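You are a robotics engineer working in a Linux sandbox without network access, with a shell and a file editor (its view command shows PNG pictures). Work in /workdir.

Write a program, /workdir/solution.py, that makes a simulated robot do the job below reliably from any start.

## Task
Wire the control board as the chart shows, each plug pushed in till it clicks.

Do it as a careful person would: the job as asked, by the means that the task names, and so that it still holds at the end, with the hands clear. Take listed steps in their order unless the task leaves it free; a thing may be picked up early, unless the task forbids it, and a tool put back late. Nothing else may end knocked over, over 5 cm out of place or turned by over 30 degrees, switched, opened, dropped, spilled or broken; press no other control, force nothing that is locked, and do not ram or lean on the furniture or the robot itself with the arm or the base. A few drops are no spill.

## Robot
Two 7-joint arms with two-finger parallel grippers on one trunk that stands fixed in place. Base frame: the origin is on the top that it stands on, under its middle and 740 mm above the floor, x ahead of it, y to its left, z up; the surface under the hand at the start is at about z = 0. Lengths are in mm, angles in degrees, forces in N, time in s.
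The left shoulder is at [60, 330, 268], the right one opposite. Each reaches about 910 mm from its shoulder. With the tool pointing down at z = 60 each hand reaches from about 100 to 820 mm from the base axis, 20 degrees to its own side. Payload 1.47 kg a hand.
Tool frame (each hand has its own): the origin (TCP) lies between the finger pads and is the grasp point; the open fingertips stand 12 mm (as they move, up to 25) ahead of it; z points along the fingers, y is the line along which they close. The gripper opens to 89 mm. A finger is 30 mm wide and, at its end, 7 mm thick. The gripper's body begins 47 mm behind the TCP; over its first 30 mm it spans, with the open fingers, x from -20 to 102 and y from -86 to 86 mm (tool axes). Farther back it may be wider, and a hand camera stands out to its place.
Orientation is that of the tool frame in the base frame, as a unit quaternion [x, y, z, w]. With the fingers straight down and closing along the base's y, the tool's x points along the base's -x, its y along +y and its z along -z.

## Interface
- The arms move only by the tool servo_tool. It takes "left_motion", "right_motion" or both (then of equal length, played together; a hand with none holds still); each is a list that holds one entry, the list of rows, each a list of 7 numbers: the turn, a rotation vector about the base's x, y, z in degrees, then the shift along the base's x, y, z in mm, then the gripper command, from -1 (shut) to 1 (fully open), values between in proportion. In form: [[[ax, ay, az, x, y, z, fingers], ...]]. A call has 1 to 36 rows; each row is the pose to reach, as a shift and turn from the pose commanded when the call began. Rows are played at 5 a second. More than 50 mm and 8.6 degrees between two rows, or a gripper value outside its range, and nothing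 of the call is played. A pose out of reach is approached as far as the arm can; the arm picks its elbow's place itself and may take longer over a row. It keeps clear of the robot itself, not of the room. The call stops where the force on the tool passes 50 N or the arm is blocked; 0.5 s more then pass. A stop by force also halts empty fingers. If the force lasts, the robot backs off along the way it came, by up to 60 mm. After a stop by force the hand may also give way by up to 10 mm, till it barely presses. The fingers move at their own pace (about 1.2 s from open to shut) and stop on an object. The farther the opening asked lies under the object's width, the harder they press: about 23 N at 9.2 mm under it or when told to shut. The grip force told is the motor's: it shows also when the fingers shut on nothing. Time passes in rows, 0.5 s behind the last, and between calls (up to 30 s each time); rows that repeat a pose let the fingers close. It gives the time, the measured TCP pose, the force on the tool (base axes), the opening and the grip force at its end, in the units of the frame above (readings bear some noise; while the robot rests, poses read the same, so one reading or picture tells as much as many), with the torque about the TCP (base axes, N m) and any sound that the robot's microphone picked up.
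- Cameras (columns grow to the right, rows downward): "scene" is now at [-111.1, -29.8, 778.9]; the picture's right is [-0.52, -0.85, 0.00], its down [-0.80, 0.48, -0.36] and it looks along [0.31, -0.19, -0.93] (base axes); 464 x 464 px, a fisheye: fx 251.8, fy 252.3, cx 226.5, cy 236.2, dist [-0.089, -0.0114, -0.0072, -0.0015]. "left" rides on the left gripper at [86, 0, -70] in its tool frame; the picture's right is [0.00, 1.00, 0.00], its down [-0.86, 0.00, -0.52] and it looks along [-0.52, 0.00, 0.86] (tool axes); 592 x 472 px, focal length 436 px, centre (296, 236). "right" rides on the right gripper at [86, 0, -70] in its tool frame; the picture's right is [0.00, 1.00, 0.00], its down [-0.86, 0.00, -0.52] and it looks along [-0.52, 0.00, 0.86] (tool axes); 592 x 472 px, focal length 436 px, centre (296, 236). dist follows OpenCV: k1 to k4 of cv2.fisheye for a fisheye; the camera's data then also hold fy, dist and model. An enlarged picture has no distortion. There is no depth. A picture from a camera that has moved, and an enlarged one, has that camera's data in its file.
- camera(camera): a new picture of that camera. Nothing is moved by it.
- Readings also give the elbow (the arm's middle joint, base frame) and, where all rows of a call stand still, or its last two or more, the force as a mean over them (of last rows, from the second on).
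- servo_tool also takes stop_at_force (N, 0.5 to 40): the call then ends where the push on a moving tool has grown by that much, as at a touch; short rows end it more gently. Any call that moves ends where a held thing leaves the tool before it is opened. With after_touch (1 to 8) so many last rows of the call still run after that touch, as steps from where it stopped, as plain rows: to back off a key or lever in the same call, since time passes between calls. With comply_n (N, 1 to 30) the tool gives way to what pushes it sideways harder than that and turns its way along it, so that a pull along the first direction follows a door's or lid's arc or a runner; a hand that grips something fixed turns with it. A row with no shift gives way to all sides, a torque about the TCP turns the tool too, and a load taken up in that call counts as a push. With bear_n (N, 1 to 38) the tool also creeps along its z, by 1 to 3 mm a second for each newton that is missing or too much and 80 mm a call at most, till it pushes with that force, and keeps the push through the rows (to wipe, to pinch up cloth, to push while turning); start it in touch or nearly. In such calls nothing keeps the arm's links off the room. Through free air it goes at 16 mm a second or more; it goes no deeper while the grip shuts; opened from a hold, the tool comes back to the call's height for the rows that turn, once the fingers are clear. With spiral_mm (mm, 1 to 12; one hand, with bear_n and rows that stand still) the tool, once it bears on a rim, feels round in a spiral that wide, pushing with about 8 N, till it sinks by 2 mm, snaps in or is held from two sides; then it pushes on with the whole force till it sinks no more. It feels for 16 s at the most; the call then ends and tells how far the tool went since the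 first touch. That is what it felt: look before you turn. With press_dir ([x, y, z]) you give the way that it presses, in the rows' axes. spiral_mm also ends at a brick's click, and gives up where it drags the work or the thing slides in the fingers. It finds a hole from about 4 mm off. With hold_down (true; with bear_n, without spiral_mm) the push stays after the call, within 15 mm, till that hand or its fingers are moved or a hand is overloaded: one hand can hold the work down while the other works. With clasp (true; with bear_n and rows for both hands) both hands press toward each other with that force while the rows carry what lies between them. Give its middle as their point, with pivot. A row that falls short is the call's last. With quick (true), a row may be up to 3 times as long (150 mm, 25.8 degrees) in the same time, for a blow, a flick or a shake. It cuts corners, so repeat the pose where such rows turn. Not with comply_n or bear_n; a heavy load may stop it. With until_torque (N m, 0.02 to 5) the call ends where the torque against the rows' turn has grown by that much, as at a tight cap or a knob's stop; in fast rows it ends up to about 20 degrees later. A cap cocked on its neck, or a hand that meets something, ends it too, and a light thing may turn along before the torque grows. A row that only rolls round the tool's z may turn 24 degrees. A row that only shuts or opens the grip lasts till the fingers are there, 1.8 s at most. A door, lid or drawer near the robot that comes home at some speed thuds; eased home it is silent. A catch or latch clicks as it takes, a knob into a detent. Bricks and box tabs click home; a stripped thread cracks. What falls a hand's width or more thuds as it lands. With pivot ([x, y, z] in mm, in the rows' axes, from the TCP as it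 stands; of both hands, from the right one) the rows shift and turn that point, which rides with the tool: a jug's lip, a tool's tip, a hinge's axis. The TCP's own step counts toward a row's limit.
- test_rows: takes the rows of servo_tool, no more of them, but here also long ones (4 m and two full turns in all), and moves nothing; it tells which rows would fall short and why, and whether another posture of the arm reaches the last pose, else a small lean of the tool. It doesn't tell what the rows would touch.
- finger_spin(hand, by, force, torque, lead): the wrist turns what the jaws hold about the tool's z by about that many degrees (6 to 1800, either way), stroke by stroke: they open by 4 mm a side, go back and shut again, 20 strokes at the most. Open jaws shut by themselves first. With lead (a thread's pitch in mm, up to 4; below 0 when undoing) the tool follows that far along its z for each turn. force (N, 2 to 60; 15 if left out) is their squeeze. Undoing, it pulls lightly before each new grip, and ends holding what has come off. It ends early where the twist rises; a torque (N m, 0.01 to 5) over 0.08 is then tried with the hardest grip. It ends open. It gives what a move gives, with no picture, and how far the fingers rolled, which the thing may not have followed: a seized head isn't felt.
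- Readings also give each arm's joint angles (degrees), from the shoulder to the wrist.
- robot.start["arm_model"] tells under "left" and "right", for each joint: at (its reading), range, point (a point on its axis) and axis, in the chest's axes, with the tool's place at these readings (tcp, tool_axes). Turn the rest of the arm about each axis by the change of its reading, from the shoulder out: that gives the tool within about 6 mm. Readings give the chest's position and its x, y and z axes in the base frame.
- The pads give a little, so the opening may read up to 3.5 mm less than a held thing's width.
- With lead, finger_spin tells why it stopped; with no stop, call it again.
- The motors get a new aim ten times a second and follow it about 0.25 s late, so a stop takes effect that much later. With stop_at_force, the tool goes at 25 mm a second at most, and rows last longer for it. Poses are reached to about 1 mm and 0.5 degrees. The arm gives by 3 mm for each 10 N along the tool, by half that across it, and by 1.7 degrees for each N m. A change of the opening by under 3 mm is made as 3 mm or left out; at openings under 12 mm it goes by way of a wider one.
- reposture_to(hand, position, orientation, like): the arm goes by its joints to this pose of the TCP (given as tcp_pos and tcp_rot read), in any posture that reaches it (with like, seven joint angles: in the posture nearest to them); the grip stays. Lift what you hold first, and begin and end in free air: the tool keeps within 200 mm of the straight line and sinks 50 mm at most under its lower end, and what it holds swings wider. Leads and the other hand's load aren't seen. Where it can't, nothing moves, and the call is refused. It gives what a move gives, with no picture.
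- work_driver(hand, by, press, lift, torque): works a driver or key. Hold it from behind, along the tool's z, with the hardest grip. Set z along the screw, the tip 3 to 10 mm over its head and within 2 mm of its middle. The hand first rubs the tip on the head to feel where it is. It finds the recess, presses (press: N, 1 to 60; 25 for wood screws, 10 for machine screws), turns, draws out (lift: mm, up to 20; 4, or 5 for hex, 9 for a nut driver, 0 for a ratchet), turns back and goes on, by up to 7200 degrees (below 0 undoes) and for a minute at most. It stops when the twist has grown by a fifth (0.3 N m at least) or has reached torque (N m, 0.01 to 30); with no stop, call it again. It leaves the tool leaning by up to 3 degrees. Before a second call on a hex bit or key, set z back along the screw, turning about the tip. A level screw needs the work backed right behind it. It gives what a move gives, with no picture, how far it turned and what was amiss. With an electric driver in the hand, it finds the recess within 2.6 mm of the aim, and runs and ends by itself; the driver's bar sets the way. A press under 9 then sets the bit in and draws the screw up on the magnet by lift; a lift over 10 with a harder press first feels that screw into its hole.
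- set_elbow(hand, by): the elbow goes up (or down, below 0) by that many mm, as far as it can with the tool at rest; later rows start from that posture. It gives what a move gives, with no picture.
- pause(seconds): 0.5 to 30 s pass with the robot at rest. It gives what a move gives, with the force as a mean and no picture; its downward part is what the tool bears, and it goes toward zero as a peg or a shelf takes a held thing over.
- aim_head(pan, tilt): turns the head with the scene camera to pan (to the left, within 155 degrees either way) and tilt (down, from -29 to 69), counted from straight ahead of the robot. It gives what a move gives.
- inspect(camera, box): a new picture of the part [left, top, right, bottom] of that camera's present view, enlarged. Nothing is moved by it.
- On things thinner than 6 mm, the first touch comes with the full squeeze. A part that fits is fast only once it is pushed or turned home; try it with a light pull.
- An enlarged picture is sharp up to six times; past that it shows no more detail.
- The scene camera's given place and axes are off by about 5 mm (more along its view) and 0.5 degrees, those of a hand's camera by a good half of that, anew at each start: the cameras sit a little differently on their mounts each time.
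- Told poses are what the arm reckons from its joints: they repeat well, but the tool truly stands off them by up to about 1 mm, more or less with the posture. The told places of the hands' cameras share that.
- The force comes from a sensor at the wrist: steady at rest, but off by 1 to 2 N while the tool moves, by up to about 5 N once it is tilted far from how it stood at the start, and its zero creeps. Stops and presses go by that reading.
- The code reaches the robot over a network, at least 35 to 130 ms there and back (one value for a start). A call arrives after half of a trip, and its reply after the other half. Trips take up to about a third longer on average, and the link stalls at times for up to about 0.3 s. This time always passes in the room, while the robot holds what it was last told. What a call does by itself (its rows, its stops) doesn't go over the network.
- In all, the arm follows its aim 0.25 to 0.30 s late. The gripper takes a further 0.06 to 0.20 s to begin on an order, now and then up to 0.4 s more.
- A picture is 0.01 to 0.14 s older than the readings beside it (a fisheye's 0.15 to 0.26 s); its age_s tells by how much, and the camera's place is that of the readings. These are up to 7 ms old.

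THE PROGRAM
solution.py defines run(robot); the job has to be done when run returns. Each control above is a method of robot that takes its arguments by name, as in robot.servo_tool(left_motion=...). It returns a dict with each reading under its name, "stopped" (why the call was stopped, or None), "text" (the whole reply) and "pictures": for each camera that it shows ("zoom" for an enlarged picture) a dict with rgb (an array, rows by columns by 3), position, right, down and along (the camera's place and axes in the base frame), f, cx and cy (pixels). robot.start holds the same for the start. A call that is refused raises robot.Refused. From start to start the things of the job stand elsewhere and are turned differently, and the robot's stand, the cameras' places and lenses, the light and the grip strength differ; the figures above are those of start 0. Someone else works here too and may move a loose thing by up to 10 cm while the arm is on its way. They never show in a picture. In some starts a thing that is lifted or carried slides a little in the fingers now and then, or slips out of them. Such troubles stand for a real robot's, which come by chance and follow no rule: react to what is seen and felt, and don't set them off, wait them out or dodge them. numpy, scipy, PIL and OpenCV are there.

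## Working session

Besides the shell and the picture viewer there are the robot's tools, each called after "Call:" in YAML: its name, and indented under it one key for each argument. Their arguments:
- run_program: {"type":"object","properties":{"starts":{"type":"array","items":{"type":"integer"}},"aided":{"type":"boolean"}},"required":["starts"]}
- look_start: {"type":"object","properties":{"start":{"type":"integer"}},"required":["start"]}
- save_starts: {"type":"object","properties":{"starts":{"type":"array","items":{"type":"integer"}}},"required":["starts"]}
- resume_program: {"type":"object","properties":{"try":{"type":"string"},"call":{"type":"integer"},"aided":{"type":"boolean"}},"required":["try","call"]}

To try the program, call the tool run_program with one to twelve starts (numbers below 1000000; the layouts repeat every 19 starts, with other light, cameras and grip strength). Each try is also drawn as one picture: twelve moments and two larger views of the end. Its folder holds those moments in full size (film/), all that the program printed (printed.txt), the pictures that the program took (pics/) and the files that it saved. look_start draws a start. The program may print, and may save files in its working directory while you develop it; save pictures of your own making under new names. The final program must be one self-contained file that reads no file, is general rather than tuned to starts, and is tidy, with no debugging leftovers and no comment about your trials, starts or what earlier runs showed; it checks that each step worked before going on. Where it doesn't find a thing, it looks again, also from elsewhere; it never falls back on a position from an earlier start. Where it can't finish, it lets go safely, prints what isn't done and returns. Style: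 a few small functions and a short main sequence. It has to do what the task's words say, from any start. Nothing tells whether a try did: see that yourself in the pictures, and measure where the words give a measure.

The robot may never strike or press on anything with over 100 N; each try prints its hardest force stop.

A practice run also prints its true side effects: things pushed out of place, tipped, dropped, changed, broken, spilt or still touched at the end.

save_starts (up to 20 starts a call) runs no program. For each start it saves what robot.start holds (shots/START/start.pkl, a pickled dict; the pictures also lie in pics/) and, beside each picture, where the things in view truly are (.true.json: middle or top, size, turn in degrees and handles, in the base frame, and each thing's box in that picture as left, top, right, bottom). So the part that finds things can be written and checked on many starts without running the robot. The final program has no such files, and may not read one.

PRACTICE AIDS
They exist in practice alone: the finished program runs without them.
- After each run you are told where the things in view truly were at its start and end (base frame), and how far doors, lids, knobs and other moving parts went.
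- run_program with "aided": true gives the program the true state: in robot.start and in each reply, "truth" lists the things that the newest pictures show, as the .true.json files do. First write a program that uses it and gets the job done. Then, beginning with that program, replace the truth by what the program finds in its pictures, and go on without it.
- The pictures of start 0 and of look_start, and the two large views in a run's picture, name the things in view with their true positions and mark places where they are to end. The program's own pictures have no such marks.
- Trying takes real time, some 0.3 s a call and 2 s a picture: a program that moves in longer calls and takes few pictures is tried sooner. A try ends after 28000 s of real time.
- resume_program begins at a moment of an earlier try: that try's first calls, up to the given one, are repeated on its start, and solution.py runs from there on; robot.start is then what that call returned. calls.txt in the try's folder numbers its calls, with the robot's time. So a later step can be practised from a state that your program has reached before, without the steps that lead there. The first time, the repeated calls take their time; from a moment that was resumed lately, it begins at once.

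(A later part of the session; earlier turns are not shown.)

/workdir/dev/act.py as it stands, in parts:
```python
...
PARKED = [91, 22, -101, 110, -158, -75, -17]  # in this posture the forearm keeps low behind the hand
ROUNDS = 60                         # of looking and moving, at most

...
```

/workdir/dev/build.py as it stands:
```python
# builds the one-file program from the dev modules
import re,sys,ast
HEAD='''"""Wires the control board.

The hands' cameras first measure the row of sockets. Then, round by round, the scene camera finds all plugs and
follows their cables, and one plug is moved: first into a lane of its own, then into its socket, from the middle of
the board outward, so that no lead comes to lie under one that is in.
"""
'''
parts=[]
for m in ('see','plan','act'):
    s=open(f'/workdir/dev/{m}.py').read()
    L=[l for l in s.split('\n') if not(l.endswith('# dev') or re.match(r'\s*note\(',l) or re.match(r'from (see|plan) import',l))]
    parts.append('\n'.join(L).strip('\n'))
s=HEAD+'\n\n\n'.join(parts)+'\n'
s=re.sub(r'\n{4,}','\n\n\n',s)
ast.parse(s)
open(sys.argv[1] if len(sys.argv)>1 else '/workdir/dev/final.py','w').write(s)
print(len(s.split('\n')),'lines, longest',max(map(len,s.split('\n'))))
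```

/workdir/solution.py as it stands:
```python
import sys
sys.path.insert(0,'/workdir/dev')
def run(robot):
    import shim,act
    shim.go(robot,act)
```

```bash
cd /workdir && sed -i 's/^ROUNDS = 60 /ROUNDS = 80 /' dev/act.py && python3 dev/build.py /workdir/solution.py && python3 -m py_compile solution.py && sed -n 1,440p solution.py
```

```text
1190 lines, longest 120
"""Wires the control board.

The hands' cameras first measure the row of sockets. Then, round by round, the scene camera finds all plugs and
follows their cables, and one plug is moved: first into a lane of its own, then into its socket, from the middle of
the board outward, so that no lead comes to lie under one that is in.
"""
from collections import Counter, namedtuple
from contextlib import suppress
from itertools import permutations, product

import cv2
import numpy as np
from scipy.ndimage import map_coordinates, uniform_filter1d
from scipy.optimize import least_squares, linear_sum_assignment
from scipy.spatial.distance import cdist
from scipy.spatial.transform import Rotation as Rot

# ---------------------------------------------------------------- the board and the leads (mm)

NAMES = ["RADIO NET", "LAMP IN", "CONTROLLER NET", "CONTROLLER LAMP", "CONTROLLER BUS",
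         *[f"DRIVER {n} {port}" for n in (1, 2, 3, 4) for port in ("IN", "OUT")], "POWER HUB BUS"]
COLOURS = ["blue", "orange"] * 2 + ["yellow"] * 10
WIRES = [(0, 2), (1, 3), (4, 5), (6, 9), (7, 10), (8, 11), (12, 13)]  # the chart: sockets that a lead joins
PARTNER = {a: b for wire in WIRES for a, b in (wire, wire[::-1])}
ALONG = np.cumsum([0, 61, 49, 37, 37, 42, 36, 37, 36, 37, 36, 37, 36, 62.0])  # from the first socket
SOCKET_Z = 27.0
FRAME = (10.6, 8.6)                 # half width and height of a socket's coloured frame
HOLE = {"blue": (7.3, 5.4), "orange": (3.8, 3.8), "yellow": (5.9, 3.9)}
BODY = np.array([12.0, 7.0, 6.0])   # half sizes of a plug's body: to the tip, to its left, up
TIP = {"blue": 12.0, "orange": 9.0, "yellow": 8.0}
BOOT = (8.0, 3.9, 2.6)              # its length, and its radius at the body and at the cable
BEVEL = 1.7
CABLE_RADIUS = 2.0
CABLE = 283.0
UNTRACED = 30.0                     # the cost of a pair of plugs with no cable seen between them
MIX = {"blue": (-1, 0, 1), "orange": (1, 0, -1), "yellow": (0, 1, -1)}


def ramp(value, low, high):
    return np.clip((value - low) / (high - low), 0, 1)


def grid(*axes):
    return np.stack(np.meshgrid(*axes, indexing="ij"), -1)


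def span(half, step):
    return np.arange(-half, half + step / 2, step)


def turn(yaw, pitch=0.0, roll=0.0):
    """Rotation by yaw to the left, pitch nose up and roll, in degrees."""
    return Rot.from_euler("ZYX", [yaw, -pitch, roll], degrees=True)


def wrap(angle):
    return (angle + 180) % 360 - 180


def heading(way):
    return np.degrees(np.arctan2(way[1], way[0]))


def unit(angles):
    return np.stack([np.cos(angles), np.sin(angles)], 1)


def resampled(points, count):
    return np.stack([np.interp(np.linspace(0, 1, count), np.linspace(0, 1, len(points)), c) for c in points.T], 1)


# ---------------------------------------------------------------- pictures

class View:
    """A pinhole picture; mount is the camera's offset (mm, degrees) from its told place."""

    def __init__(self, picture, mount=np.zeros(6)):
        self.picture = picture
        axes = np.stack([picture["right"], picture["down"], picture["along"]], 1)
        self.position = picture["position"] + axes @ mount[:3]
        self.axes = axes @ Rot.from_rotvec(mount[3:], degrees=True).as_matrix()
        self.f = picture["f"]
        self.centre = np.array([picture["cx"], picture["cy"]]) - 0.5
        self.maps = {}

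    def project(self, points):
        seen = (points - self.position) @ self.axes
        return self.f * seen[..., :2] / seen[..., 2:] + self.centre

    def on_level(self, pixels, z):
        flat = (pixels - self.centre) / self.f
        rays = flat @ self.axes[:, :2].T + self.axes[:, 2]
        return self.position + rays * (z - self.position[2]) / rays[..., 2:]

    def shows(self, points):
        pixels = self.project(points)
        return np.all((pixels >= 0) & (pixels <= np.array(self.picture["rgb"].shape[1::-1]) - 1), -1)

    def map(self, name):
        if name not in self.maps:
            self.maps[name] = colour_map(self.picture["rgb"], name)
        return self.maps[name]

    def at_pixels(self, name, pixels):
        return map_coordinates(self.map(name), [pixels[..., 1], pixels[..., 0]], order=1)

    def at(self, name, points):
        return self.at_pixels(name, self.project(points))


def table_colour(rgb):
    """The colour of the grey table: the brighter half of a picture's dull pixels."""
    pixels = rgb[::4, ::4].reshape(-1, 3).astype(np.float32)
    top = pixels.max(1)
    dull = pixels[(top - pixels.min(1) <= 0.3 * top) & (top >= np.percentile(top, 30))]
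    return np.maximum(np.median(dull if len(dull) else pixels, 0), 20)


def colour_map(rgb, name):
    """Per pixel: how surely it is that colour or "dark" (0 to 1), or a colour's plain strength."""
    if name.startswith("cable "):
        return ramp(cv2.GaussianBlur(colour_map(rgb, name[6:]), (0, 0), 1.5), 0.0, 0.75)
    rgb = cv2.GaussianBlur(rgb.astype(np.float32), (0, 0), 0.7) / table_colour(rgb)
    r, g, b = np.moveaxis(rgb, -1, 0)
    top = rgb.max(-1)
    if name == "dark":
        return ramp(top, 0.65, 0.35)
    if name == "light":
        return top
    if name == "darkness":
        return -top
    if name.endswith("ness"):
        return rgb @ np.array(MIX[name[:-4]], np.float32)
    top = top + 0.05
    if name == "blue":
        return ramp((b - r) / top, 0.3, 0.55)
    if name == "orange":
        return ramp((r - g) / top, 0.28, 0.42) * ramp((g - b) / top, 0.06, 0.16)
    return ramp((g - b) / top, 0.28, 0.52) * ramp((r - g) / top, 0.42, 0.3)


def overhead(views, step=0.8):
    """Joins views from one place into one that looks straight down; later views cover earlier."""
    x, y, z = views[0].position
    picture = dict(position=views[0].position, right=[0, -1, 0], down=[-1, 0, 0], along=[0, 0, -1],
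                   f=z / step, cx=(560 - y) / step, cy=(540 - x) / step)
    size = int(540 / step), int(1060 / step)
    points = View(picture).on_level(grid(*map(np.arange, size))[..., ::-1], 0)
    rgb = np.full((*size, 3), 100, np.float32)
    for view in views:
        pixels, inside = view.project(points).astype(np.float32), view.shows(points)
        source = view.picture["rgb"] * (100 / table_colour(view.picture["rgb"]))
        rgb[inside] = cv2.remap(source.astype(np.float32), pixels, None, cv2.INTER_LINEAR)[inside]
    return View(dict(picture, rgb=rgb))


# ---------------------------------------------------------------- finding the sockets

def find_board(views, near=(430, 320), reach=(100, 200)):
    """The middles of all sockets, from the row of coloured frames whose first is within reach of a place; or None."""
    frame = np.array([[0, y, z] for y, z in ((-8.5, 0), (8.5, 0), (-5, 6.5), (5, 6.5), (-5, -6.5), (5, -6.5))])
    rest = np.array([[0, y, z] for y, z in ((0, 0), (-14.5, 0), (14.5, 0))])
    first = grid(near[0] + span(reach[0], 1.5), near[1] + span(reach[1], 2.0), [SOCKET_Z]).reshape(-1, 3)
    score = 0
    for view, (colour, along) in product(views, zip(COLOURS, ALONG)):
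        middle = first[:, None] - [0, along, 0]
        score = score + view.at(colour, middle + frame).mean(1) - view.at(colour, middle + rest).mean(1)
    if score.max() < 0.25 * len(ALONG):
        return None
    return first[score.argmax()] - np.outer(ALONG, [0, 1, 0])


def find_socket(view, colour, middle, reach, half_width=13.0):
    """A socket's middle in the plane of the face, and how well its frame matches (-1 to 1)."""
    step = 0.2
    z, y = np.moveaxis(grid(span(11, step), span(half_width, step)), -1, 0)
    wide, high = HOLE[colour]
    hole = np.hypot(y, z) - wide if colour == "orange" else np.maximum(abs(y) - wide, abs(z) - high)
    frame = np.maximum(abs(y) - FRAME[0], abs(z) - FRAME[1])
    model = (ramp(frame, 0.25, -0.25) - ramp(hole, 0.25, -0.25)).astype(np.float32)
    points = middle + grid([0], span(half_width + reach, step), span(11 + reach, step))[0]
    match = cv2.matchTemplate(view.at(colour + "ness", points).astype(np.float32), model.T.copy(),
                              cv2.TM_CCOEFF_NORMED)
    best = np.array(np.unravel_index(match.argmax(), match.shape))
    found = middle + [0, *(best * step - reach)]
    outline = found + grid([0], [-half_width, half_width], [-FRAME[1], FRAME[1]]).reshape(-1, 3)
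    if best.min() == 0 or best.max() >= min(match.shape) - 1 or not view.shows(outline).all():
        return found, 0.0
    return found, float(match.max())


def find_hole(view, colour, middle, reach=4.0):
    """A socket's middle from its dark hole alone, which shows between the fingers, and the match."""
    step = 0.1
    wide, high = HOLE[colour]
    half = min(wide + 1.2, 7.4), high + 1.2
    y, z = np.moveaxis(grid(span(half[0], step), span(half[1], step)), -1, 0)
    hole = np.hypot(y, z) - wide if colour == "orange" else np.maximum(abs(y) - wide, abs(z) - high)
    points = middle + grid([0], span(half[0] + reach, step), span(half[1] + reach, step))[0]
    match = cv2.matchTemplate(view.at("light", points).astype(np.float32),
                              ramp(hole, -1.2, -0.8).astype(np.float32), cv2.TM_CCOEFF_NORMED)
    best = np.array(np.unravel_index(match.argmax(), match.shape))
    return middle + [0, *(best * step - reach)], float(match.max())


# ---------------------------------------------------------------- finding the plugs

class Plug:
    """A plug's colour and pose (its body's middle, yaw, pitch, roll); course is the way of its cable to its mate."""

    def __init__(self, colour, pose, score=1.0, socket=None):
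        self.colour, self.pose, self.score, self.socket = colour, np.array(pose, float), score, socket
        self.middle, self.yaw = self.pose[:3], self.pose[3]
        self.axes = turn(*self.pose[3:]).as_matrix()
        self.mate, self.course, self.doubt = None, np.zeros((0, 3)), UNTRACED

    def point(self, local):
        return self.middle + np.asarray(local, float) @ self.axes.T

    def body(self):
        """Points (x, y, top, hardness) all over the plug."""
        return np.insert(self.point(np.r_[grid(span(12, 4), [-7, 0, 7], [6]).reshape(-1, 3),
                                          grid([-20, -16, 16, 20], [-3, 3], [4]).reshape(-1, 3)]), 3, 1, axis=1)

    def points(self):
        """The same with its half of the cable, which is soft but for its first stretch from a socket."""
        half = self.course[:len(self.course) // 2 + 1] + [0, 0, CABLE_RADIUS]
        return np.r_[self.body(), np.c_[half, np.where(half[:, 2] > SOCKET_Z - 1.5, 0.75, 0.25)]]


def plug_score(view, colour, middles, yaw, tip=True):
    """How much level plugs at these middles show a body, a black boot and a pale tip (1 at best)."""
    def seen(name, *axes):
        return view.at(name, middles[:, None] + turn(yaw).apply(grid(*axes).reshape(-1, 3))).mean(1)
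    body = seen(colour, [-10.5, -6, 0, 6, 10], [-5, 0, 5], [3])
    beside = seen(colour, [-8, 0, 8], [-12, 12], [0])
    boot = seen("dark", [-18, -16.5, -15], [-0.8, 0.8], [1.5])
    nose = [17, 18.5], [-1.5, 1.5], [2.5]
    return body - 0.4 * beside + 0.5 * (boot - 1) - 0.3 * tip * (seen(colour, *nose) + seen("dark", *nose))


def best_plug(views, colour, middles, yaws):
    middles = middles.reshape(-1, 3)
    scores = np.mean([[plug_score(view, colour, middles, yaw) for yaw in yaws] for view in views], 0)
    k, m = np.unravel_index(scores.argmax(), scores.shape)
    return Plug(colour, [*middles[m], wrap(yaws[k]), 0, 0], scores[k, m])


def find_plugs(view, colour, face, known):
    """The plugs of a colour that lie in front of the board's face, besides the known, surest first."""
    places = grid(np.arange(40, face - 8, 2.0), span(540, 2.0), [BODY[2]]).reshape(-1, 3)
    thick = np.mean([view.at(colour, places + [x, y, 0]) for x in (-3, 0, 3) for y in (-3, 0, 3)], 0)
    places, yaws = places[thick > 0.7], np.arange(0, 360, 10)
    scores = np.array([plug_score(view, colour, places, yaw) for yaw in yaws])
    plugs, left = list(known), scores.max(0)
    for k in range(COLOURS.count(colour)):
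        if k == len(plugs):
            if left.max(initial=0) < 0.35:
                break
            best = left.argmax()
            plug = best_plug([view], colour, places[best] + grid(span(1.5, 0.75), span(1.5, 0.75), [0]),
                             yaws[scores[:, best].argmax()] + span(8, 2))
            plugs.append(Plug(colour, fit_plug([view], plug, [2, 2, 0.01, 6, 0.01, 0.01]).pose, plug.score))
        beside = (places - view.on_level(view.project(plugs[k].middle), BODY[2])) @ plugs[k].axes
        left[(abs(beside[:, 0]) < 20) & (abs(beside[:, 1]) < 10.5)] = 0
    return plugs[len(known):]


def plug_at(view, sockets, k):
    """The plug that sticks in a socket, home or not, or None."""
    outs, yaws = BODY[0] + np.arange(-1, 14, 0.5), span(12, 6)
    scores = np.array([plug_score(view, COLOURS[k], sockets[k] - np.outer(outs, turn(yaw).apply([1, 0, 0])), yaw, False)
                       for yaw in yaws])
    if scores.max() < 0.6:
        return None
    yaw, out = grid(yaws, outs)[scores > scores.max() - 0.03].mean(0)
    guess = Plug(COLOURS[k], [*(sockets[k] - turn(yaw).apply([out, 0, 0])), yaw, 0, 0])
    return Plug(COLOURS[k], fit_plug([view], guess, [3, 1, 0.01, 3, 0.01, 0.01]).pose, scores.max(), k)


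def hull_samples(view, plug, corners):
    """Points along the outline of a convex part, in the plug's frame, with their outward image normals."""
    pixels = view.project(plug.point(corners))
    hull = cv2.convexHull(pixels.astype(np.float32), returnPoints=False)[:, 0]
    points, normals = [], []
    for a, b in zip(hull, np.roll(hull, -1)):
        edge = pixels[b] - pixels[a]
        normal = np.array([edge[1], -edge[0]]) / (np.linalg.norm(edge) + 1e-9)
        normal *= np.sign(normal @ (pixels[a] - pixels.mean(0)))
        count = max(1, round(np.linalg.norm(corners[b] - corners[a])))
        points += [corners[a] + (k + 0.5) / count * (corners[b] - corners[a]) for k in range(count)]
        normals += [normal] * count
    return np.array(points), np.array(normals)


def ring(x, radius):
    return np.insert(radius * unit(np.radians(np.arange(0, 360, 12))), 0, x, axis=1)


def outlines(view, plug, held):
    """The plug's edges as seen from behind: what fades across each, points, normals, and their offset."""
    body, body_normals = hull_samples(view, plug, grid(*[[BEVEL - h, h - BEVEL] for h in BODY]).reshape(-1, 3))
    boot, boot_normals = hull_samples(view, plug, np.r_[ring(-BODY[0], BOOT[1]), ring(-BODY[0] - BOOT[0], BOOT[2])])
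    cable, cable_normals = hull_samples(view, plug, ring(-BODY[0] - BOOT[0], CABLE_RADIUS))
    ahead = np.diff(view.project(plug.point([[-20, 0, 0], [-12, 0, 0]])), axis=0)[0]
    ahead /= np.linalg.norm(ahead)
    free = np.where(body_normals @ ahead < -0.7, abs(body[:, 1]) > 4, not held or body_normals @ ahead > 0.7)
    side, near = boot_normals @ ahead > -0.5, cable_normals @ ahead > 0.4
    return [(plug.colour + "ness", body[free], body_normals[free], BEVEL),
            ("darkness", boot[side], boot_normals[side], 0.0),
            ("darkness", cable[near], -cable_normals[near], 0.0)]


def outline_edges(view, plug, reach, held):
    """The plug's edges where the picture really has them, near where its pose predicts them."""
    found, total = [], 0
    for name, local, normals, offset in outlines(view, plug, held):
        points = plug.point(local)
        scale = view.f / ((points - view.position) @ view.axes[:, 2])[:, None]
        steps = span(reach + 0.25, 0.05)
        pixels = view.project(points)[:, None] + (normals * scale)[:, None] * (offset + steps[:, None])
        profile = view.at_pixels(name, pixels)
        drop = uniform_filter1d(profile[:, :-10] - profile[:, 10:], 5)
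        best = (drop * (1 - 0.4 * ramp(abs(steps[5:-5]), 0.3, reach))).argmax(1)
        rows = np.arange(len(best))
        clear = (drop[rows, best] > 0.05) & (best > 0) & (best < drop.shape[1] - 1)
        found.append(np.c_[local, normals / scale, pixels[rows, best + 5] - normals * scale * offset][clear])
        total += len(best)
    return np.concatenate(found), total


def fit_plug(views, guess, doubt, held=False):
    """Fits a plug's pose to its edges; doubt is the guess's. The score is the share of edges that fit."""
    plug = guess
    for reach in (3.0, 2.0, 1.2, 0.7):
        edges, totals = zip(*[outline_edges(view, plug, reach, held) for view in views])

        def misses(pose):
            moved = Plug(guess.colour, pose)
            return np.concatenate([((view.project(moved.point(edge[:, :3])) - edge[:, 5:]) * edge[:, 3:5]).sum(1)
                                   for view, edge in zip(views, edges)])

        def residuals(pose):
            miss = misses(pose) / (0.2 * reach)
            return np.r_[np.sign(miss) * np.sqrt(np.log1p(miss ** 2)), (pose - guess.pose) / doubt]
        pose = least_squares(residuals, plug.pose, x_scale=[1, 1, 1, 4, 4, 4], max_nfev=30).x
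        plug = Plug(guess.colour, pose, (abs(misses(pose)) < 0.25).sum() / sum(totals))
    return plug


# ---------------------------------------------------------------- following the cables

def cable_end(view, plug):
    """Where a cable leaves its plug, as seen against the table, and at what angle."""
    boot, behind = view.on_level(view.project(plug.point([[-20, 0, 0], [-24, 0, 0]])), CABLE_RADIUS)[:, :2]
    return boot, np.arctan2(*(behind - boot)[::-1])


def follow_cable(view, plug, ends, step=4.0, beam=600):
    """The cost and the course of the smoothest cable-long way from a plug to each of the ends."""
    goals, goal_angles = map(np.array, zip(*[cable_end(view, end) for end in ends]))
    start, angle = cable_end(view, plug)
    ways, angles, costs = start[None, None], np.array([angle]), np.zeros(1)
    best = [(np.inf, None)] * len(ends)
    bends = np.radians([-28, -18, -10, -4.5, 0, 4.5, 10, 18, 28])
    for n in range(1, int(1.25 * CABLE / step)):
        angles = (angles[:, None] + bends).ravel()
        parent = np.repeat(np.arange(len(ways)), len(bends))
        places = ways[parent, -1] + step * unit(angles)
        on = view.at("cable " + plug.colour, np.insert(places, 2, CABLE_RADIUS, axis=1))
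        costs = (costs[:, None] + 6 * bends ** 2).ravel() + 2 * (1 - on) ** 2
        order = np.argsort(costs)
        cells = np.round(np.c_[places / 1.8, angles % (2 * np.pi) / 0.18][order]).astype(int)
        keep = order[np.sort(np.unique(cells @ [1000000, 1000, 1], return_index=True)[1])[:beam]]
        ways = np.concatenate([ways[parent[keep]], places[keep, None]], 1)
        angles, costs = angles[keep], costs[keep]
        gap = np.linalg.norm(ways[:, -1, None] - goals, axis=2)
        total = (costs[:, None] + (gap / 3) ** 2 + 8 * (1 + np.cos(angles[:, None] - goal_angles))
                 + ((n * step - CABLE) / 12) ** 2)
        best = [min(old, (total[k, e], ways[k]), key=lambda item: item[0])
                for e, (old, k) in enumerate(zip(best, total.argmin(0)))]
    return best


def best_matching(costs, rest):
    """The cheapest way to pair off the indices in rest; of an odd number, one is left over."""
    if len(rest) < 2:
        return 0.0, []
    options = [best_matching(costs, rest[1:])] if len(rest) % 2 else []
    for other in rest[1:]:
        cost, pairs = best_matching(costs, [k for k in rest[1:] if k != other])
        options.append((cost + costs[rest[0], other], pairs + [(rest[0], other)]))
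    return min(options)


def draped(flat, plug, mate):
    """A cable's course with its height: it sinks from each plug to the table."""
    way = np.linspace(0, CABLE, len(flat))
    z = sum((p.middle[2] - CABLE_RADIUS) * (1 + np.cos(np.pi * ramp(length, 0, 5.5 * p.middle[2]))) / 2
            for p, length in ((plug, way), (mate, way[::-1])))
    return np.c_[flat, CABLE_RADIUS + z]


def join(plug, mate, course):
    plug.mate, plug.course, mate.mate, mate.course = mate, course, plug, course[::-1]


def paired_before(plug, mate, earlier):
    """Whether two plugs were put in as one lead, or were seen as one and have not moved since."""
    if plug.socket is not None and mate.socket is not None:
        return PARTNER[plug.socket] == mate.socket
    return any(p.mate and np.linalg.norm([p.middle - plug.middle, p.mate.middle - mate.middle]) < 5 for p in earlier)


def pair_plugs(view, plugs, earlier):
    """Gives each plug its mate and the course of their cable from its own end."""
    ways = [follow_cable(view, plug, plugs) for plug in plugs]
    seen = np.array([[cost for cost, _ in row] for row in ways])
    costs = np.minimum(np.minimum(seen, seen.T), UNTRACED)
    known = np.array([[paired_before(plug, mate, earlier) for mate in plugs] for plug in plugs])
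    for a, b in best_matching(costs - 14 * known, list(range(len(plugs))))[1]:
        flat = ways[a][b][1] if seen[a, b] < seen[b, a] else ways[b][a][1][::-1]
        sight = view.project(np.insert(flat, 2, CABLE_RADIUS, axis=1))
        join(plugs[a], plugs[b], view.on_level(sight, draped(flat, plugs[a], plugs[b])[:, 2:]))
        plugs[a].doubt = plugs[b].doubt = costs[a, b]


def evenness(view, plug, k):
    """How well a cable's colour holds round a point of its course; it breaks where another lies across."""
    lines = resampled(plug.course[max(k - 2, 0):k + 3], 33) + grid(span(2, 0.5), span(2, 0.5), [0])
    return view.at(plug.colour + "ness", lines).min(-1).max() / np.median(view.at(plug.colour + "ness", plug.course))


def lies_on(view, plug, other):
    """Whether a plug's cable crosses another's, and is the upper one there."""
    apart = cdist(plug.course[:, :2], other.course[:, :2])
    own, others = np.unravel_index(apart.argmin(), apart.shape)
    return apart.min() < 3 and evenness(view, plug, own) > evenness(view, other, others)
```

```bash
cd /workdir && sed -n 440,745p solution.py
```

```text
# ---------------------------------------------------------------- how a lead slides

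NODES = 23                          # of a lead's chain: two in each plug, the rest along the cable
STIFFNESS = 175.0 ** 3              # a cable's bending stiffness over its friction on the table (mm^3)
PLUG_FRICTION = 220.0               # in mm of cable


def chain_of(plug):
    """A lead as a chain of points, from this plug's nose to its mate's."""
    ends = [[12, 0, 0], [-10, 0, 0]]
    cable = plug.course[np.linspace(0, len(plug.course) - 1, NODES - 4).round().astype(int)]
    return np.r_[plug.point(ends), cable, plug.mate.point(ends[::-1])][:, :2]


def lead_of(chain, colour, heights):
    """The plug at the start of a chain, with its cable and its mate."""
    plug, mate = (Plug(colour, [*(10 * nose + 12 * rear) / 22, z, heading(nose - rear), 0, 0])
                  for nose, rear, z in ((*chain[:2], heights[0]), (*chain[:-3:-1], heights[1])))
    join(plug, mate, draped(resampled(chain[2:-2], 72), plug, mate))
    return plug


def trail(chain, stops, friction, stiffness):
    """The shapes of a springy chain on a rough table while its start goes through stops (x, y, turn)."""
    links = np.diff(chain, axis=0)
    lengths, angles = np.linalg.norm(links, axis=1)[:, None], np.unwrap(np.arctan2(links[:, 1], links[:, 0]))
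    bend = np.eye(len(links)) - np.eye(len(links), k=-1)
    spring, later = bend.T @ (stiffness[:, None] * bend), np.maximum(*np.indices(bend.shape))
    shapes, rest = [chain], angles
    for *start, turned in stops:
        for _ in range(6):
            links = lengths * unit(angles)
            slide = start + np.cumsum(links, 0) - shapes[-1][1:]
            drag = friction / (np.linalg.norm(slide, axis=1) + 0.3)
            swing = links @ [[0, 1], [-1, 0]]
            slope = (spring @ (angles - rest - np.radians(turned))
                     + (swing * np.cumsum((drag[:, None] * slide)[::-1], 0)[::-1]).sum(1))
            curve = spring + swing @ swing.T * np.cumsum(drag[::-1])[::-1][later]
            angles = angles - np.clip(np.linalg.solve(curve, slope), -0.3, 0.3)
        shapes.append(np.cumsum(np.r_[[start], lengths * unit(angles)], 0))
    return np.array(shapes)


def dragged(chain, node, goal, twist, lifted, pinned):
    """A lead's shapes while a node is carried to a goal; lifted mm of cable do not touch the table."""
    link = CABLE / (NODES - 5)
    stops = np.linspace([*chain[node], 0], [*goal[:2], twist], 9)[1:]
    friction = np.full(NODES, link)
    friction[:2], friction[-2:] = PLUG_FRICTION / 2, PLUG_FRICTION * (50 if pinned else 0.5)
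    friction *= ramp(link * abs(np.arange(NODES) - max(node, 2)), lifted - 30, lifted + 30)
    stiffness = np.full(NODES, STIFFNESS / link)
    stiffness[:3] = stiffness[-3:] = 30 * STIFFNESS / link
    shapes = trail(chain[node:], stops, friction[node + 1:], stiffness[node:-1])
    if node:
        ahead = trail(chain[node::-1], stops, friction[node - 1::-1], stiffness[node:0:-1])
        shapes = np.concatenate([ahead[:, :0:-1], shapes], 1)
    return shapes


# ---------------------------------------------------------------- choosing what to do next

OPENING = 20.0
CABLE_OPENING = 12.0
BLOCKED = 10.0                      # the cost from which on a grip is not tried
REACH = 560.0                       # from a shoulder
TOO_NEAR = 180.0

# The wires from the middle outward, inner socket first, and how far left of the middle each one's lead waits.
LANES = {(7, 10): 0, (8, 11): -112, (12, 13): -204, (9, 6): 112, (5, 4): 204, (3, 1): 296, (2, 0): 388}

Move = namedtuple("Move", "plug socket place")  # with a place, the plug is laid there and not put in
Tug = namedtuple("Tug", "grip yaw shift twist aloft")


def stretch(side, *places):
    """How far the arm on that side has to reach; a place too near its shoulder counts as too far."""
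    distances = [np.hypot(place[0] - 60, place[1] - 330 * side) for place in places]
    return max(*distances, REACH + 3 * (TOO_NEAR - min(distances)))


def out_of_reach(*places):
    return max(min(stretch(side, *places) for side in (1, -1)) - REACH + 30, 0) / 2


def crowding(points, centre, yaw, opening, floor=0.0, doubt=0.0):
    """What it costs to put the fingers down round a centre, among points (x, y, top, hardness)."""
    points = points[points[:, 2] > floor]
    along, across = abs((points[:, :3] - centre) @ turn(yaw).as_matrix())[:, :2].T
    top, hardness = points[:, 2] - floor, points[:, 3]
    room = np.maximum(along - 15, across - opening / 2 - np.where((top > 14) & (hardness == 1), 12, 7))
    between = np.maximum(along - 15, across - opening / 2)
    return np.max(2 * BLOCKED * hardness * ramp(room, np.where(hardness < 1, 5, 3) + doubt, -doubt)
                  + BLOCKED * (top > 7) * ramp(between, 5 + doubt, 1 - doubt), initial=0)


def best_grip(points, plug, doubt=0.0):
    """The cost of gripping a plug, and how far behind its middle the fingers should come."""
    points = points[np.linalg.norm(points[:, :2] - plug.middle[:2], axis=1) < 60]
    if not len(points):
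        return 0.0, 7
    return min((crowding(points, plug.point([-back, 0, 0]), plug.yaw, OPENING, plug.middle[2] - BODY[2], doubt)
                + 0.03 * (back - 7) ** 2, back) for back in (7, 10, 13, 15))


def overrun(shapes, points, radius):
    """How far moving nodes go on, at most, after they meet one of the points; -10 if they meet none."""
    meets = cdist(shapes.reshape(-1, 2), points[:, :2]).min(1, initial=99) < radius
    return np.linalg.norm(shapes - shapes[-1], axis=2).ravel()[meets].max(initial=-10)


def shove(shapes, points):
    """What it costs that a moving lead pushes others along."""
    return min(1 + 0.1 * overrun(shapes, points, 7), 9)


def hooking(shapes, points):
    """What it costs that a moving cable passes over the plugs among the points: it may hook round them."""
    return 1.2 * BLOCKED * ramp(cdist(shapes.reshape(-1, 2), points[points[:, 3] == 1, :2]).min(), 12, 4)


def depth_for(job, plug):
    """How far from the board a plug may wait; leads that cross should do so far behind their plugs."""
    lead = np.r_[plug.points(), plug.mate.points()]
    return 100 if cdist(lead[:, :2], job.points(but=[plug, plug.mate])[:, :2]).min() < 3 else 140


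def passes_over(job, upper, lower):
    """Whether two leads, each its left and right plug, are interleaved and the first lies on top."""
    return (upper[1].middle[1] < lower[0].middle[1] and lower[1].middle[1] < upper[0].middle[1]
            and lies_on(job.view, upper[0], lower[0]))


def lane_places(job):
    """By socket, for the leads that are not begun: the plug meant for it and the y where it should wait."""
    wires = [wire for wire in LANES if job.seated.keys().isdisjoint(wire)]
    leads = [sorted((plug, plug.mate), key=lambda end: -end.middle[1]) for n, plug in enumerate(job.plugs)
             if plug.mate in job.plugs[n:] and plug.socket is None and plug.mate.socket is None]
    lanes = [job.sockets[[7, 10], 1].mean() + LANES[wire] for wire in wires]
    costs = np.reshape([((left.middle[1] + right.middle[1]) / 2 - lane) ** 2 + 1e7 * (left.colour != COLOURS[wire[0]])
                        for left, right in leads for wire, lane in zip(wires, lanes)], (len(leads), len(wires)))
    lane_of = {n: w for n, w in zip(*linear_sum_assignment(costs)) if costs[n, w] < 1e7}
    for a, b in permutations(lane_of, 2):  # the upper lead goes the longer way, as the lower would hook round it
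        if costs[b, lane_of[a]] < costs[b, lane_of[b]] and passes_over(job, leads[a], leads[b]):
            lane_of[a], lane_of[b] = lane_of[b], lane_of[a]
    return {k: (plug, lanes[w] + aside) for n, w in lane_of.items()
            for k, plug, aside in zip(sorted(wires[w]), leads[n], (20, -20))}


def astray(job, plug, k, y):
    """Whether a plug lies too far from where it should wait for socket k; the middle and the ends have more room."""
    left, right = (60 if k in ends else 30 if k in (7, 10) else 13 for ends in ((0, 2), (12, 13)))
    in_lane = -right < plug.middle[1] - y < left and 38 < job.face - plug.middle[0] < depth_for(job, plug)
    crowded = sum(np.linalg.norm(plug.middle - other.middle) < 27 for other in job.plugs) > 1
    return not in_lane or abs(plug.yaw) > 55 or crowded


def in_the_way(job, plug, move):
    """Whether a plug lies by the plug to be taken or where that one's loop will lie; or holds it in a bad place."""
    if plug in (move.plug, move.plug.mate):
        return plug is not move.plug and job.trouble_at(move.plug.middle) > BLOCKED
    low, high = sorted(job.sockets[[move.socket, PARTNER[move.socket]], 1])
    under_loop = low - 22 < plug.middle[1] < high + 22 and job.face - plug.middle[0] < 175
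    return under_loop or best_grip(plug.body(), move.plug)[0] > 5


def shifts(job, plug, k, y):
    """Ways to lay a plug on a free place in its lane, and what they cost."""
    others, yaw = job.points(but=[plug, plug.mate]), plug.yaw if job.seated else 0
    own = 2 * (best_grip(job.points(but=[plug]), plug)[0] + job.trouble_at(plug.middle))
    own -= np.sign(y - plug.middle[1]) * y / 100  # of plugs that go the same way, the foremost goes first
    for back, aside in product((60, 80, 100, 120), (-8, 0, 8)):
        place = Plug(plug.colour, [job.face - back, y + aside, BODY[2], yaw, 0, 0])
        shapes = dragged(chain_of(plug), 0, place.point([BODY[0], 0, 0]), yaw - plug.yaw, 118, False)
        mate = lead_of(shapes[-1], plug.colour, (BODY[2], BODY[2])).mate
        landing = best_grip(np.r_[others, mate.points()], place, 4)[0]
        if landing < BLOCKED and np.linalg.norm(place.pose - plug.pose) > 12:
            harm = shove(shapes[:, 6:], others) + 0.5 * best_grip(np.r_[others, place.body()], mate, 4)[0]
            harm += hooking(shapes[3:, 3:12], others) + max(back + 20 - depth_for(job, plug), 0) / 5
            uneven = abs(place.middle[0] - mate.middle[0]) / 20 + abs(back - 80) / 40 + abs(aside) / 6
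            yield own + landing + harm + uneven + out_of_reach(plug.middle, place.middle), Move(plug, k, place)


def next_plug(job, waiting):
    """The second plug of a lead that is begun, else the first of the next wire; or None."""
    for k, plug in job.seated.items():
        if plug.mate and plug.mate.socket is None and PARTNER[k] not in job.seated:
            return Move(plug.mate, PARTNER[k], None)
    for wire in (wire for wire in LANES if wire[0] in waiting):
        moves = [Move(waiting[k][0], k, None) for k in wire[:1 if LANES[wire] else 2]]
        return min(moves, key=lambda move: best_grip(job.points(but=[move.plug]), move.plug)[0]
                   + abs(move.plug.middle[1] - job.sockets[move.socket, 1]) / 20)
    return None


def free_place(job, plug):
    """A place beside a plug where it can be laid."""
    places = [Plug(plug.colour, [job.face - back, plug.middle[1] + aside, BODY[2], 0, 0, 0])
              for back, aside in product((80, 60, 100, 120), (-40, 40))]
    return min(places, key=lambda place: best_grip(job.points(but=[plug]), place, 4)[0])


def repair(job):
    """The move that mends a plug that is not home or is in the wrong socket, or uncovers a hidden one; or None."""
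    for k, plug in job.seated.items():
        if not job.is_home(plug):
            return Move(plug, k, None)
        if plug.doubt < UNTRACED and plug.mate.socket != (PARTNER[k] if PARTNER[k] in job.seated else None):
            return Move(plug, k, free_place(job, plug))
    for plug in job.plugs:
        if plug.socket is None and not plug.mate and job.shifted[None] < 3:
            return Move(plug, None, free_place(job, plug))
    return None


def next_move(job):
    """What to do next: lay a plug into its lane, or put one in; or None."""
    waiting = lane_places(job)
    move = next_plug(job, waiting)
    options = [option for k, (plug, y) in waiting.items()
               if (job.shifted[k] < 5 and in_the_way(job, plug, move)
                   or job.shifted[k] < 3 and not job.seated and astray(job, plug, k, y))
               for option in shifts(job, plug, k, y)]
    return min(options, key=lambda option: option[0], default=(0, move))[1]


def cable_grips(job, plug):
    """The best places to pinch a plug's cable, near the plug and farther on: cost, index and yaw."""
    points, course = np.r_[job.points(but=[plug]), plug.body()], plug.course
    points[:, 3] = np.maximum(points[:, 3], 0.7)
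    grips = []
    for k in range(4, min(36, len(course) - 20)):
        yaw = heading(course[k - 3] - course[k + 3])
        bend = np.linalg.norm(course[k] - (course[k - 4] + course[k + 4]) / 2)
        grips.append((crowding(points, course[k], yaw, CABLE_OPENING) + 0.08 * k + 0.7 * bend
                      + job.trouble_at(course[k]), k, yaw))
    return [min(part) for part in (grips[:5], grips[5:12], grips[12:]) if part]


def slide_risk(job, shapes, node, around):
    """What it costs to draw a lead along the table: the fingers may meet what is fixed, its plug may catch."""
    fixed = np.concatenate([job.points(but=job.plugs)] + [plug.points() for plug in job.seated.values()])
    nearest = cdist(shapes[1:, :3].reshape(-1, 2), around[around[:, 3] == 1, :2]).min()
    return 3 + 0.3 * overrun(shapes[1:, [node]], fixed, 15) + 10 * ramp(nearest, 6, 2)


def tugs(job, plug):
    """Ways to shift a plug by its cable, through the air if nothing lies across it: cost, outcome and tug."""
    chain, mate, others = chain_of(plug), plug.mate, job.points(but=[plug, plug.mate])
    around, pinned = np.r_[others, mate.points()], mate.socket is not None
    for cost, k, yaw in cable_grips(job, plug):
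        grip = plug.course[k]
        node = max(3, np.linalg.norm(chain[:12] - grip[:2], axis=1).argmin())
        aloft = k < 16 and cdist(resampled(chain[:node + 1], 30), around[around[:, 3] < 1, :2]).min() > 7
        twists = {0, round(np.clip(-plug.yaw, -50, 50), -1)} if aloft else [0]
        for length, aside, twist in product((30, 55, 80, 110), span(150 if aloft else 90, 30), twists):
            shift = turn(yaw + aside).apply([-length, 0, 0])
            if pinned and np.linalg.norm(grip + shift - plug.course[-1]) >= CABLE - 4 * k - 60:
                continue
            shapes = dragged(chain, node, chain[node] + shift[:2], twist, 100 if aloft else 30, pinned)
            risk = 0.02 * length + out_of_reach(grip, grip + shift) + 0.4 * shove(shapes[:, node + 5 * aloft:], others)
            risk += 0 if aloft else slide_risk(job, shapes, node, around)
            moved = lead_of(shapes[-1], plug.colour, (BODY[2], mate.middle[2]))
            yield cost + risk, moved, Tug(grip, yaw, shift, twist, aloft)


def awkwardness(job, others, plug, goal, pinned):
    """What it would cost to take a plug from where it lies to a goal, and its loose mate after it."""
    (x, y, _), mate = plug.middle, plug.mate
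    cost = (best_grip(np.r_[others, mate.points()], plug, 6)[0] + 8 * ramp(abs(plug.yaw), 50, 130)
            + abs(y - goal[1]) / 50 + out_of_reach(plug.middle, goal) + 10 * ramp(x, 240, 190)
            + 5 * BLOCKED * ramp((x if pinned else max(x, mate.middle[0])) - job.face, -50, -10))
    if pinned:
        return cost + 3 * ((y - mate.middle[1]) * (goal[1] - mate.middle[1]) < 0)
    return cost + 0.3 * best_grip(others, mate, 6)[0]


def best_tug(job, plug, goal):
    """The tug, at a plug or at its loose mate, that best brings the plug into the open: its cost and itself."""
    others, pinned = job.points(but=[plug, plug.mate]), plug.mate.socket is not None
    options = list(tugs(job, plug))
    if not pinned:
        extra = 2 + job.trouble_at(plug.middle)
        options += [(cost + extra, mate.mate, tug) for cost, mate, tug in tugs(job, plug.mate)]
    rated = [(cost + awkwardness(job, others, moved, goal, pinned), tug) for cost, moved, tug in options]
    return min(rated, key=lambda option: option[0], default=(np.inf, None))


# ---------------------------------------------------------------- the arms

DOWN = Rot.from_quat([0, 1, 0, 0])
FINGERTIP = 25.0                    # the TCP's height when the shut fingers touch the table
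CARRY_HEIGHT = FINGERTIP + 40       # clears the plugs that are in
SAG = 1.3                           # a tip is aimed this much high, as the arm gives under the push
UNFOLD = [[10, -20, 0, 128, 0, 72, -90], [10, -24, 5, 128, -70, 5, -60], [10, -20, 0, 120, -155, -75, -20]]
PARKED = [91, 22, -101, 110, -158, -75, -17]  # in this posture the forearm keeps low behind the hand
ROUNDS = 80                         # of looking and moving, at most


class Setback(Exception):
    """A step did not work, and the table has to be looked at anew."""


class Hand:
    """An arm; its turns are counted from fingers down and closing along y."""
```

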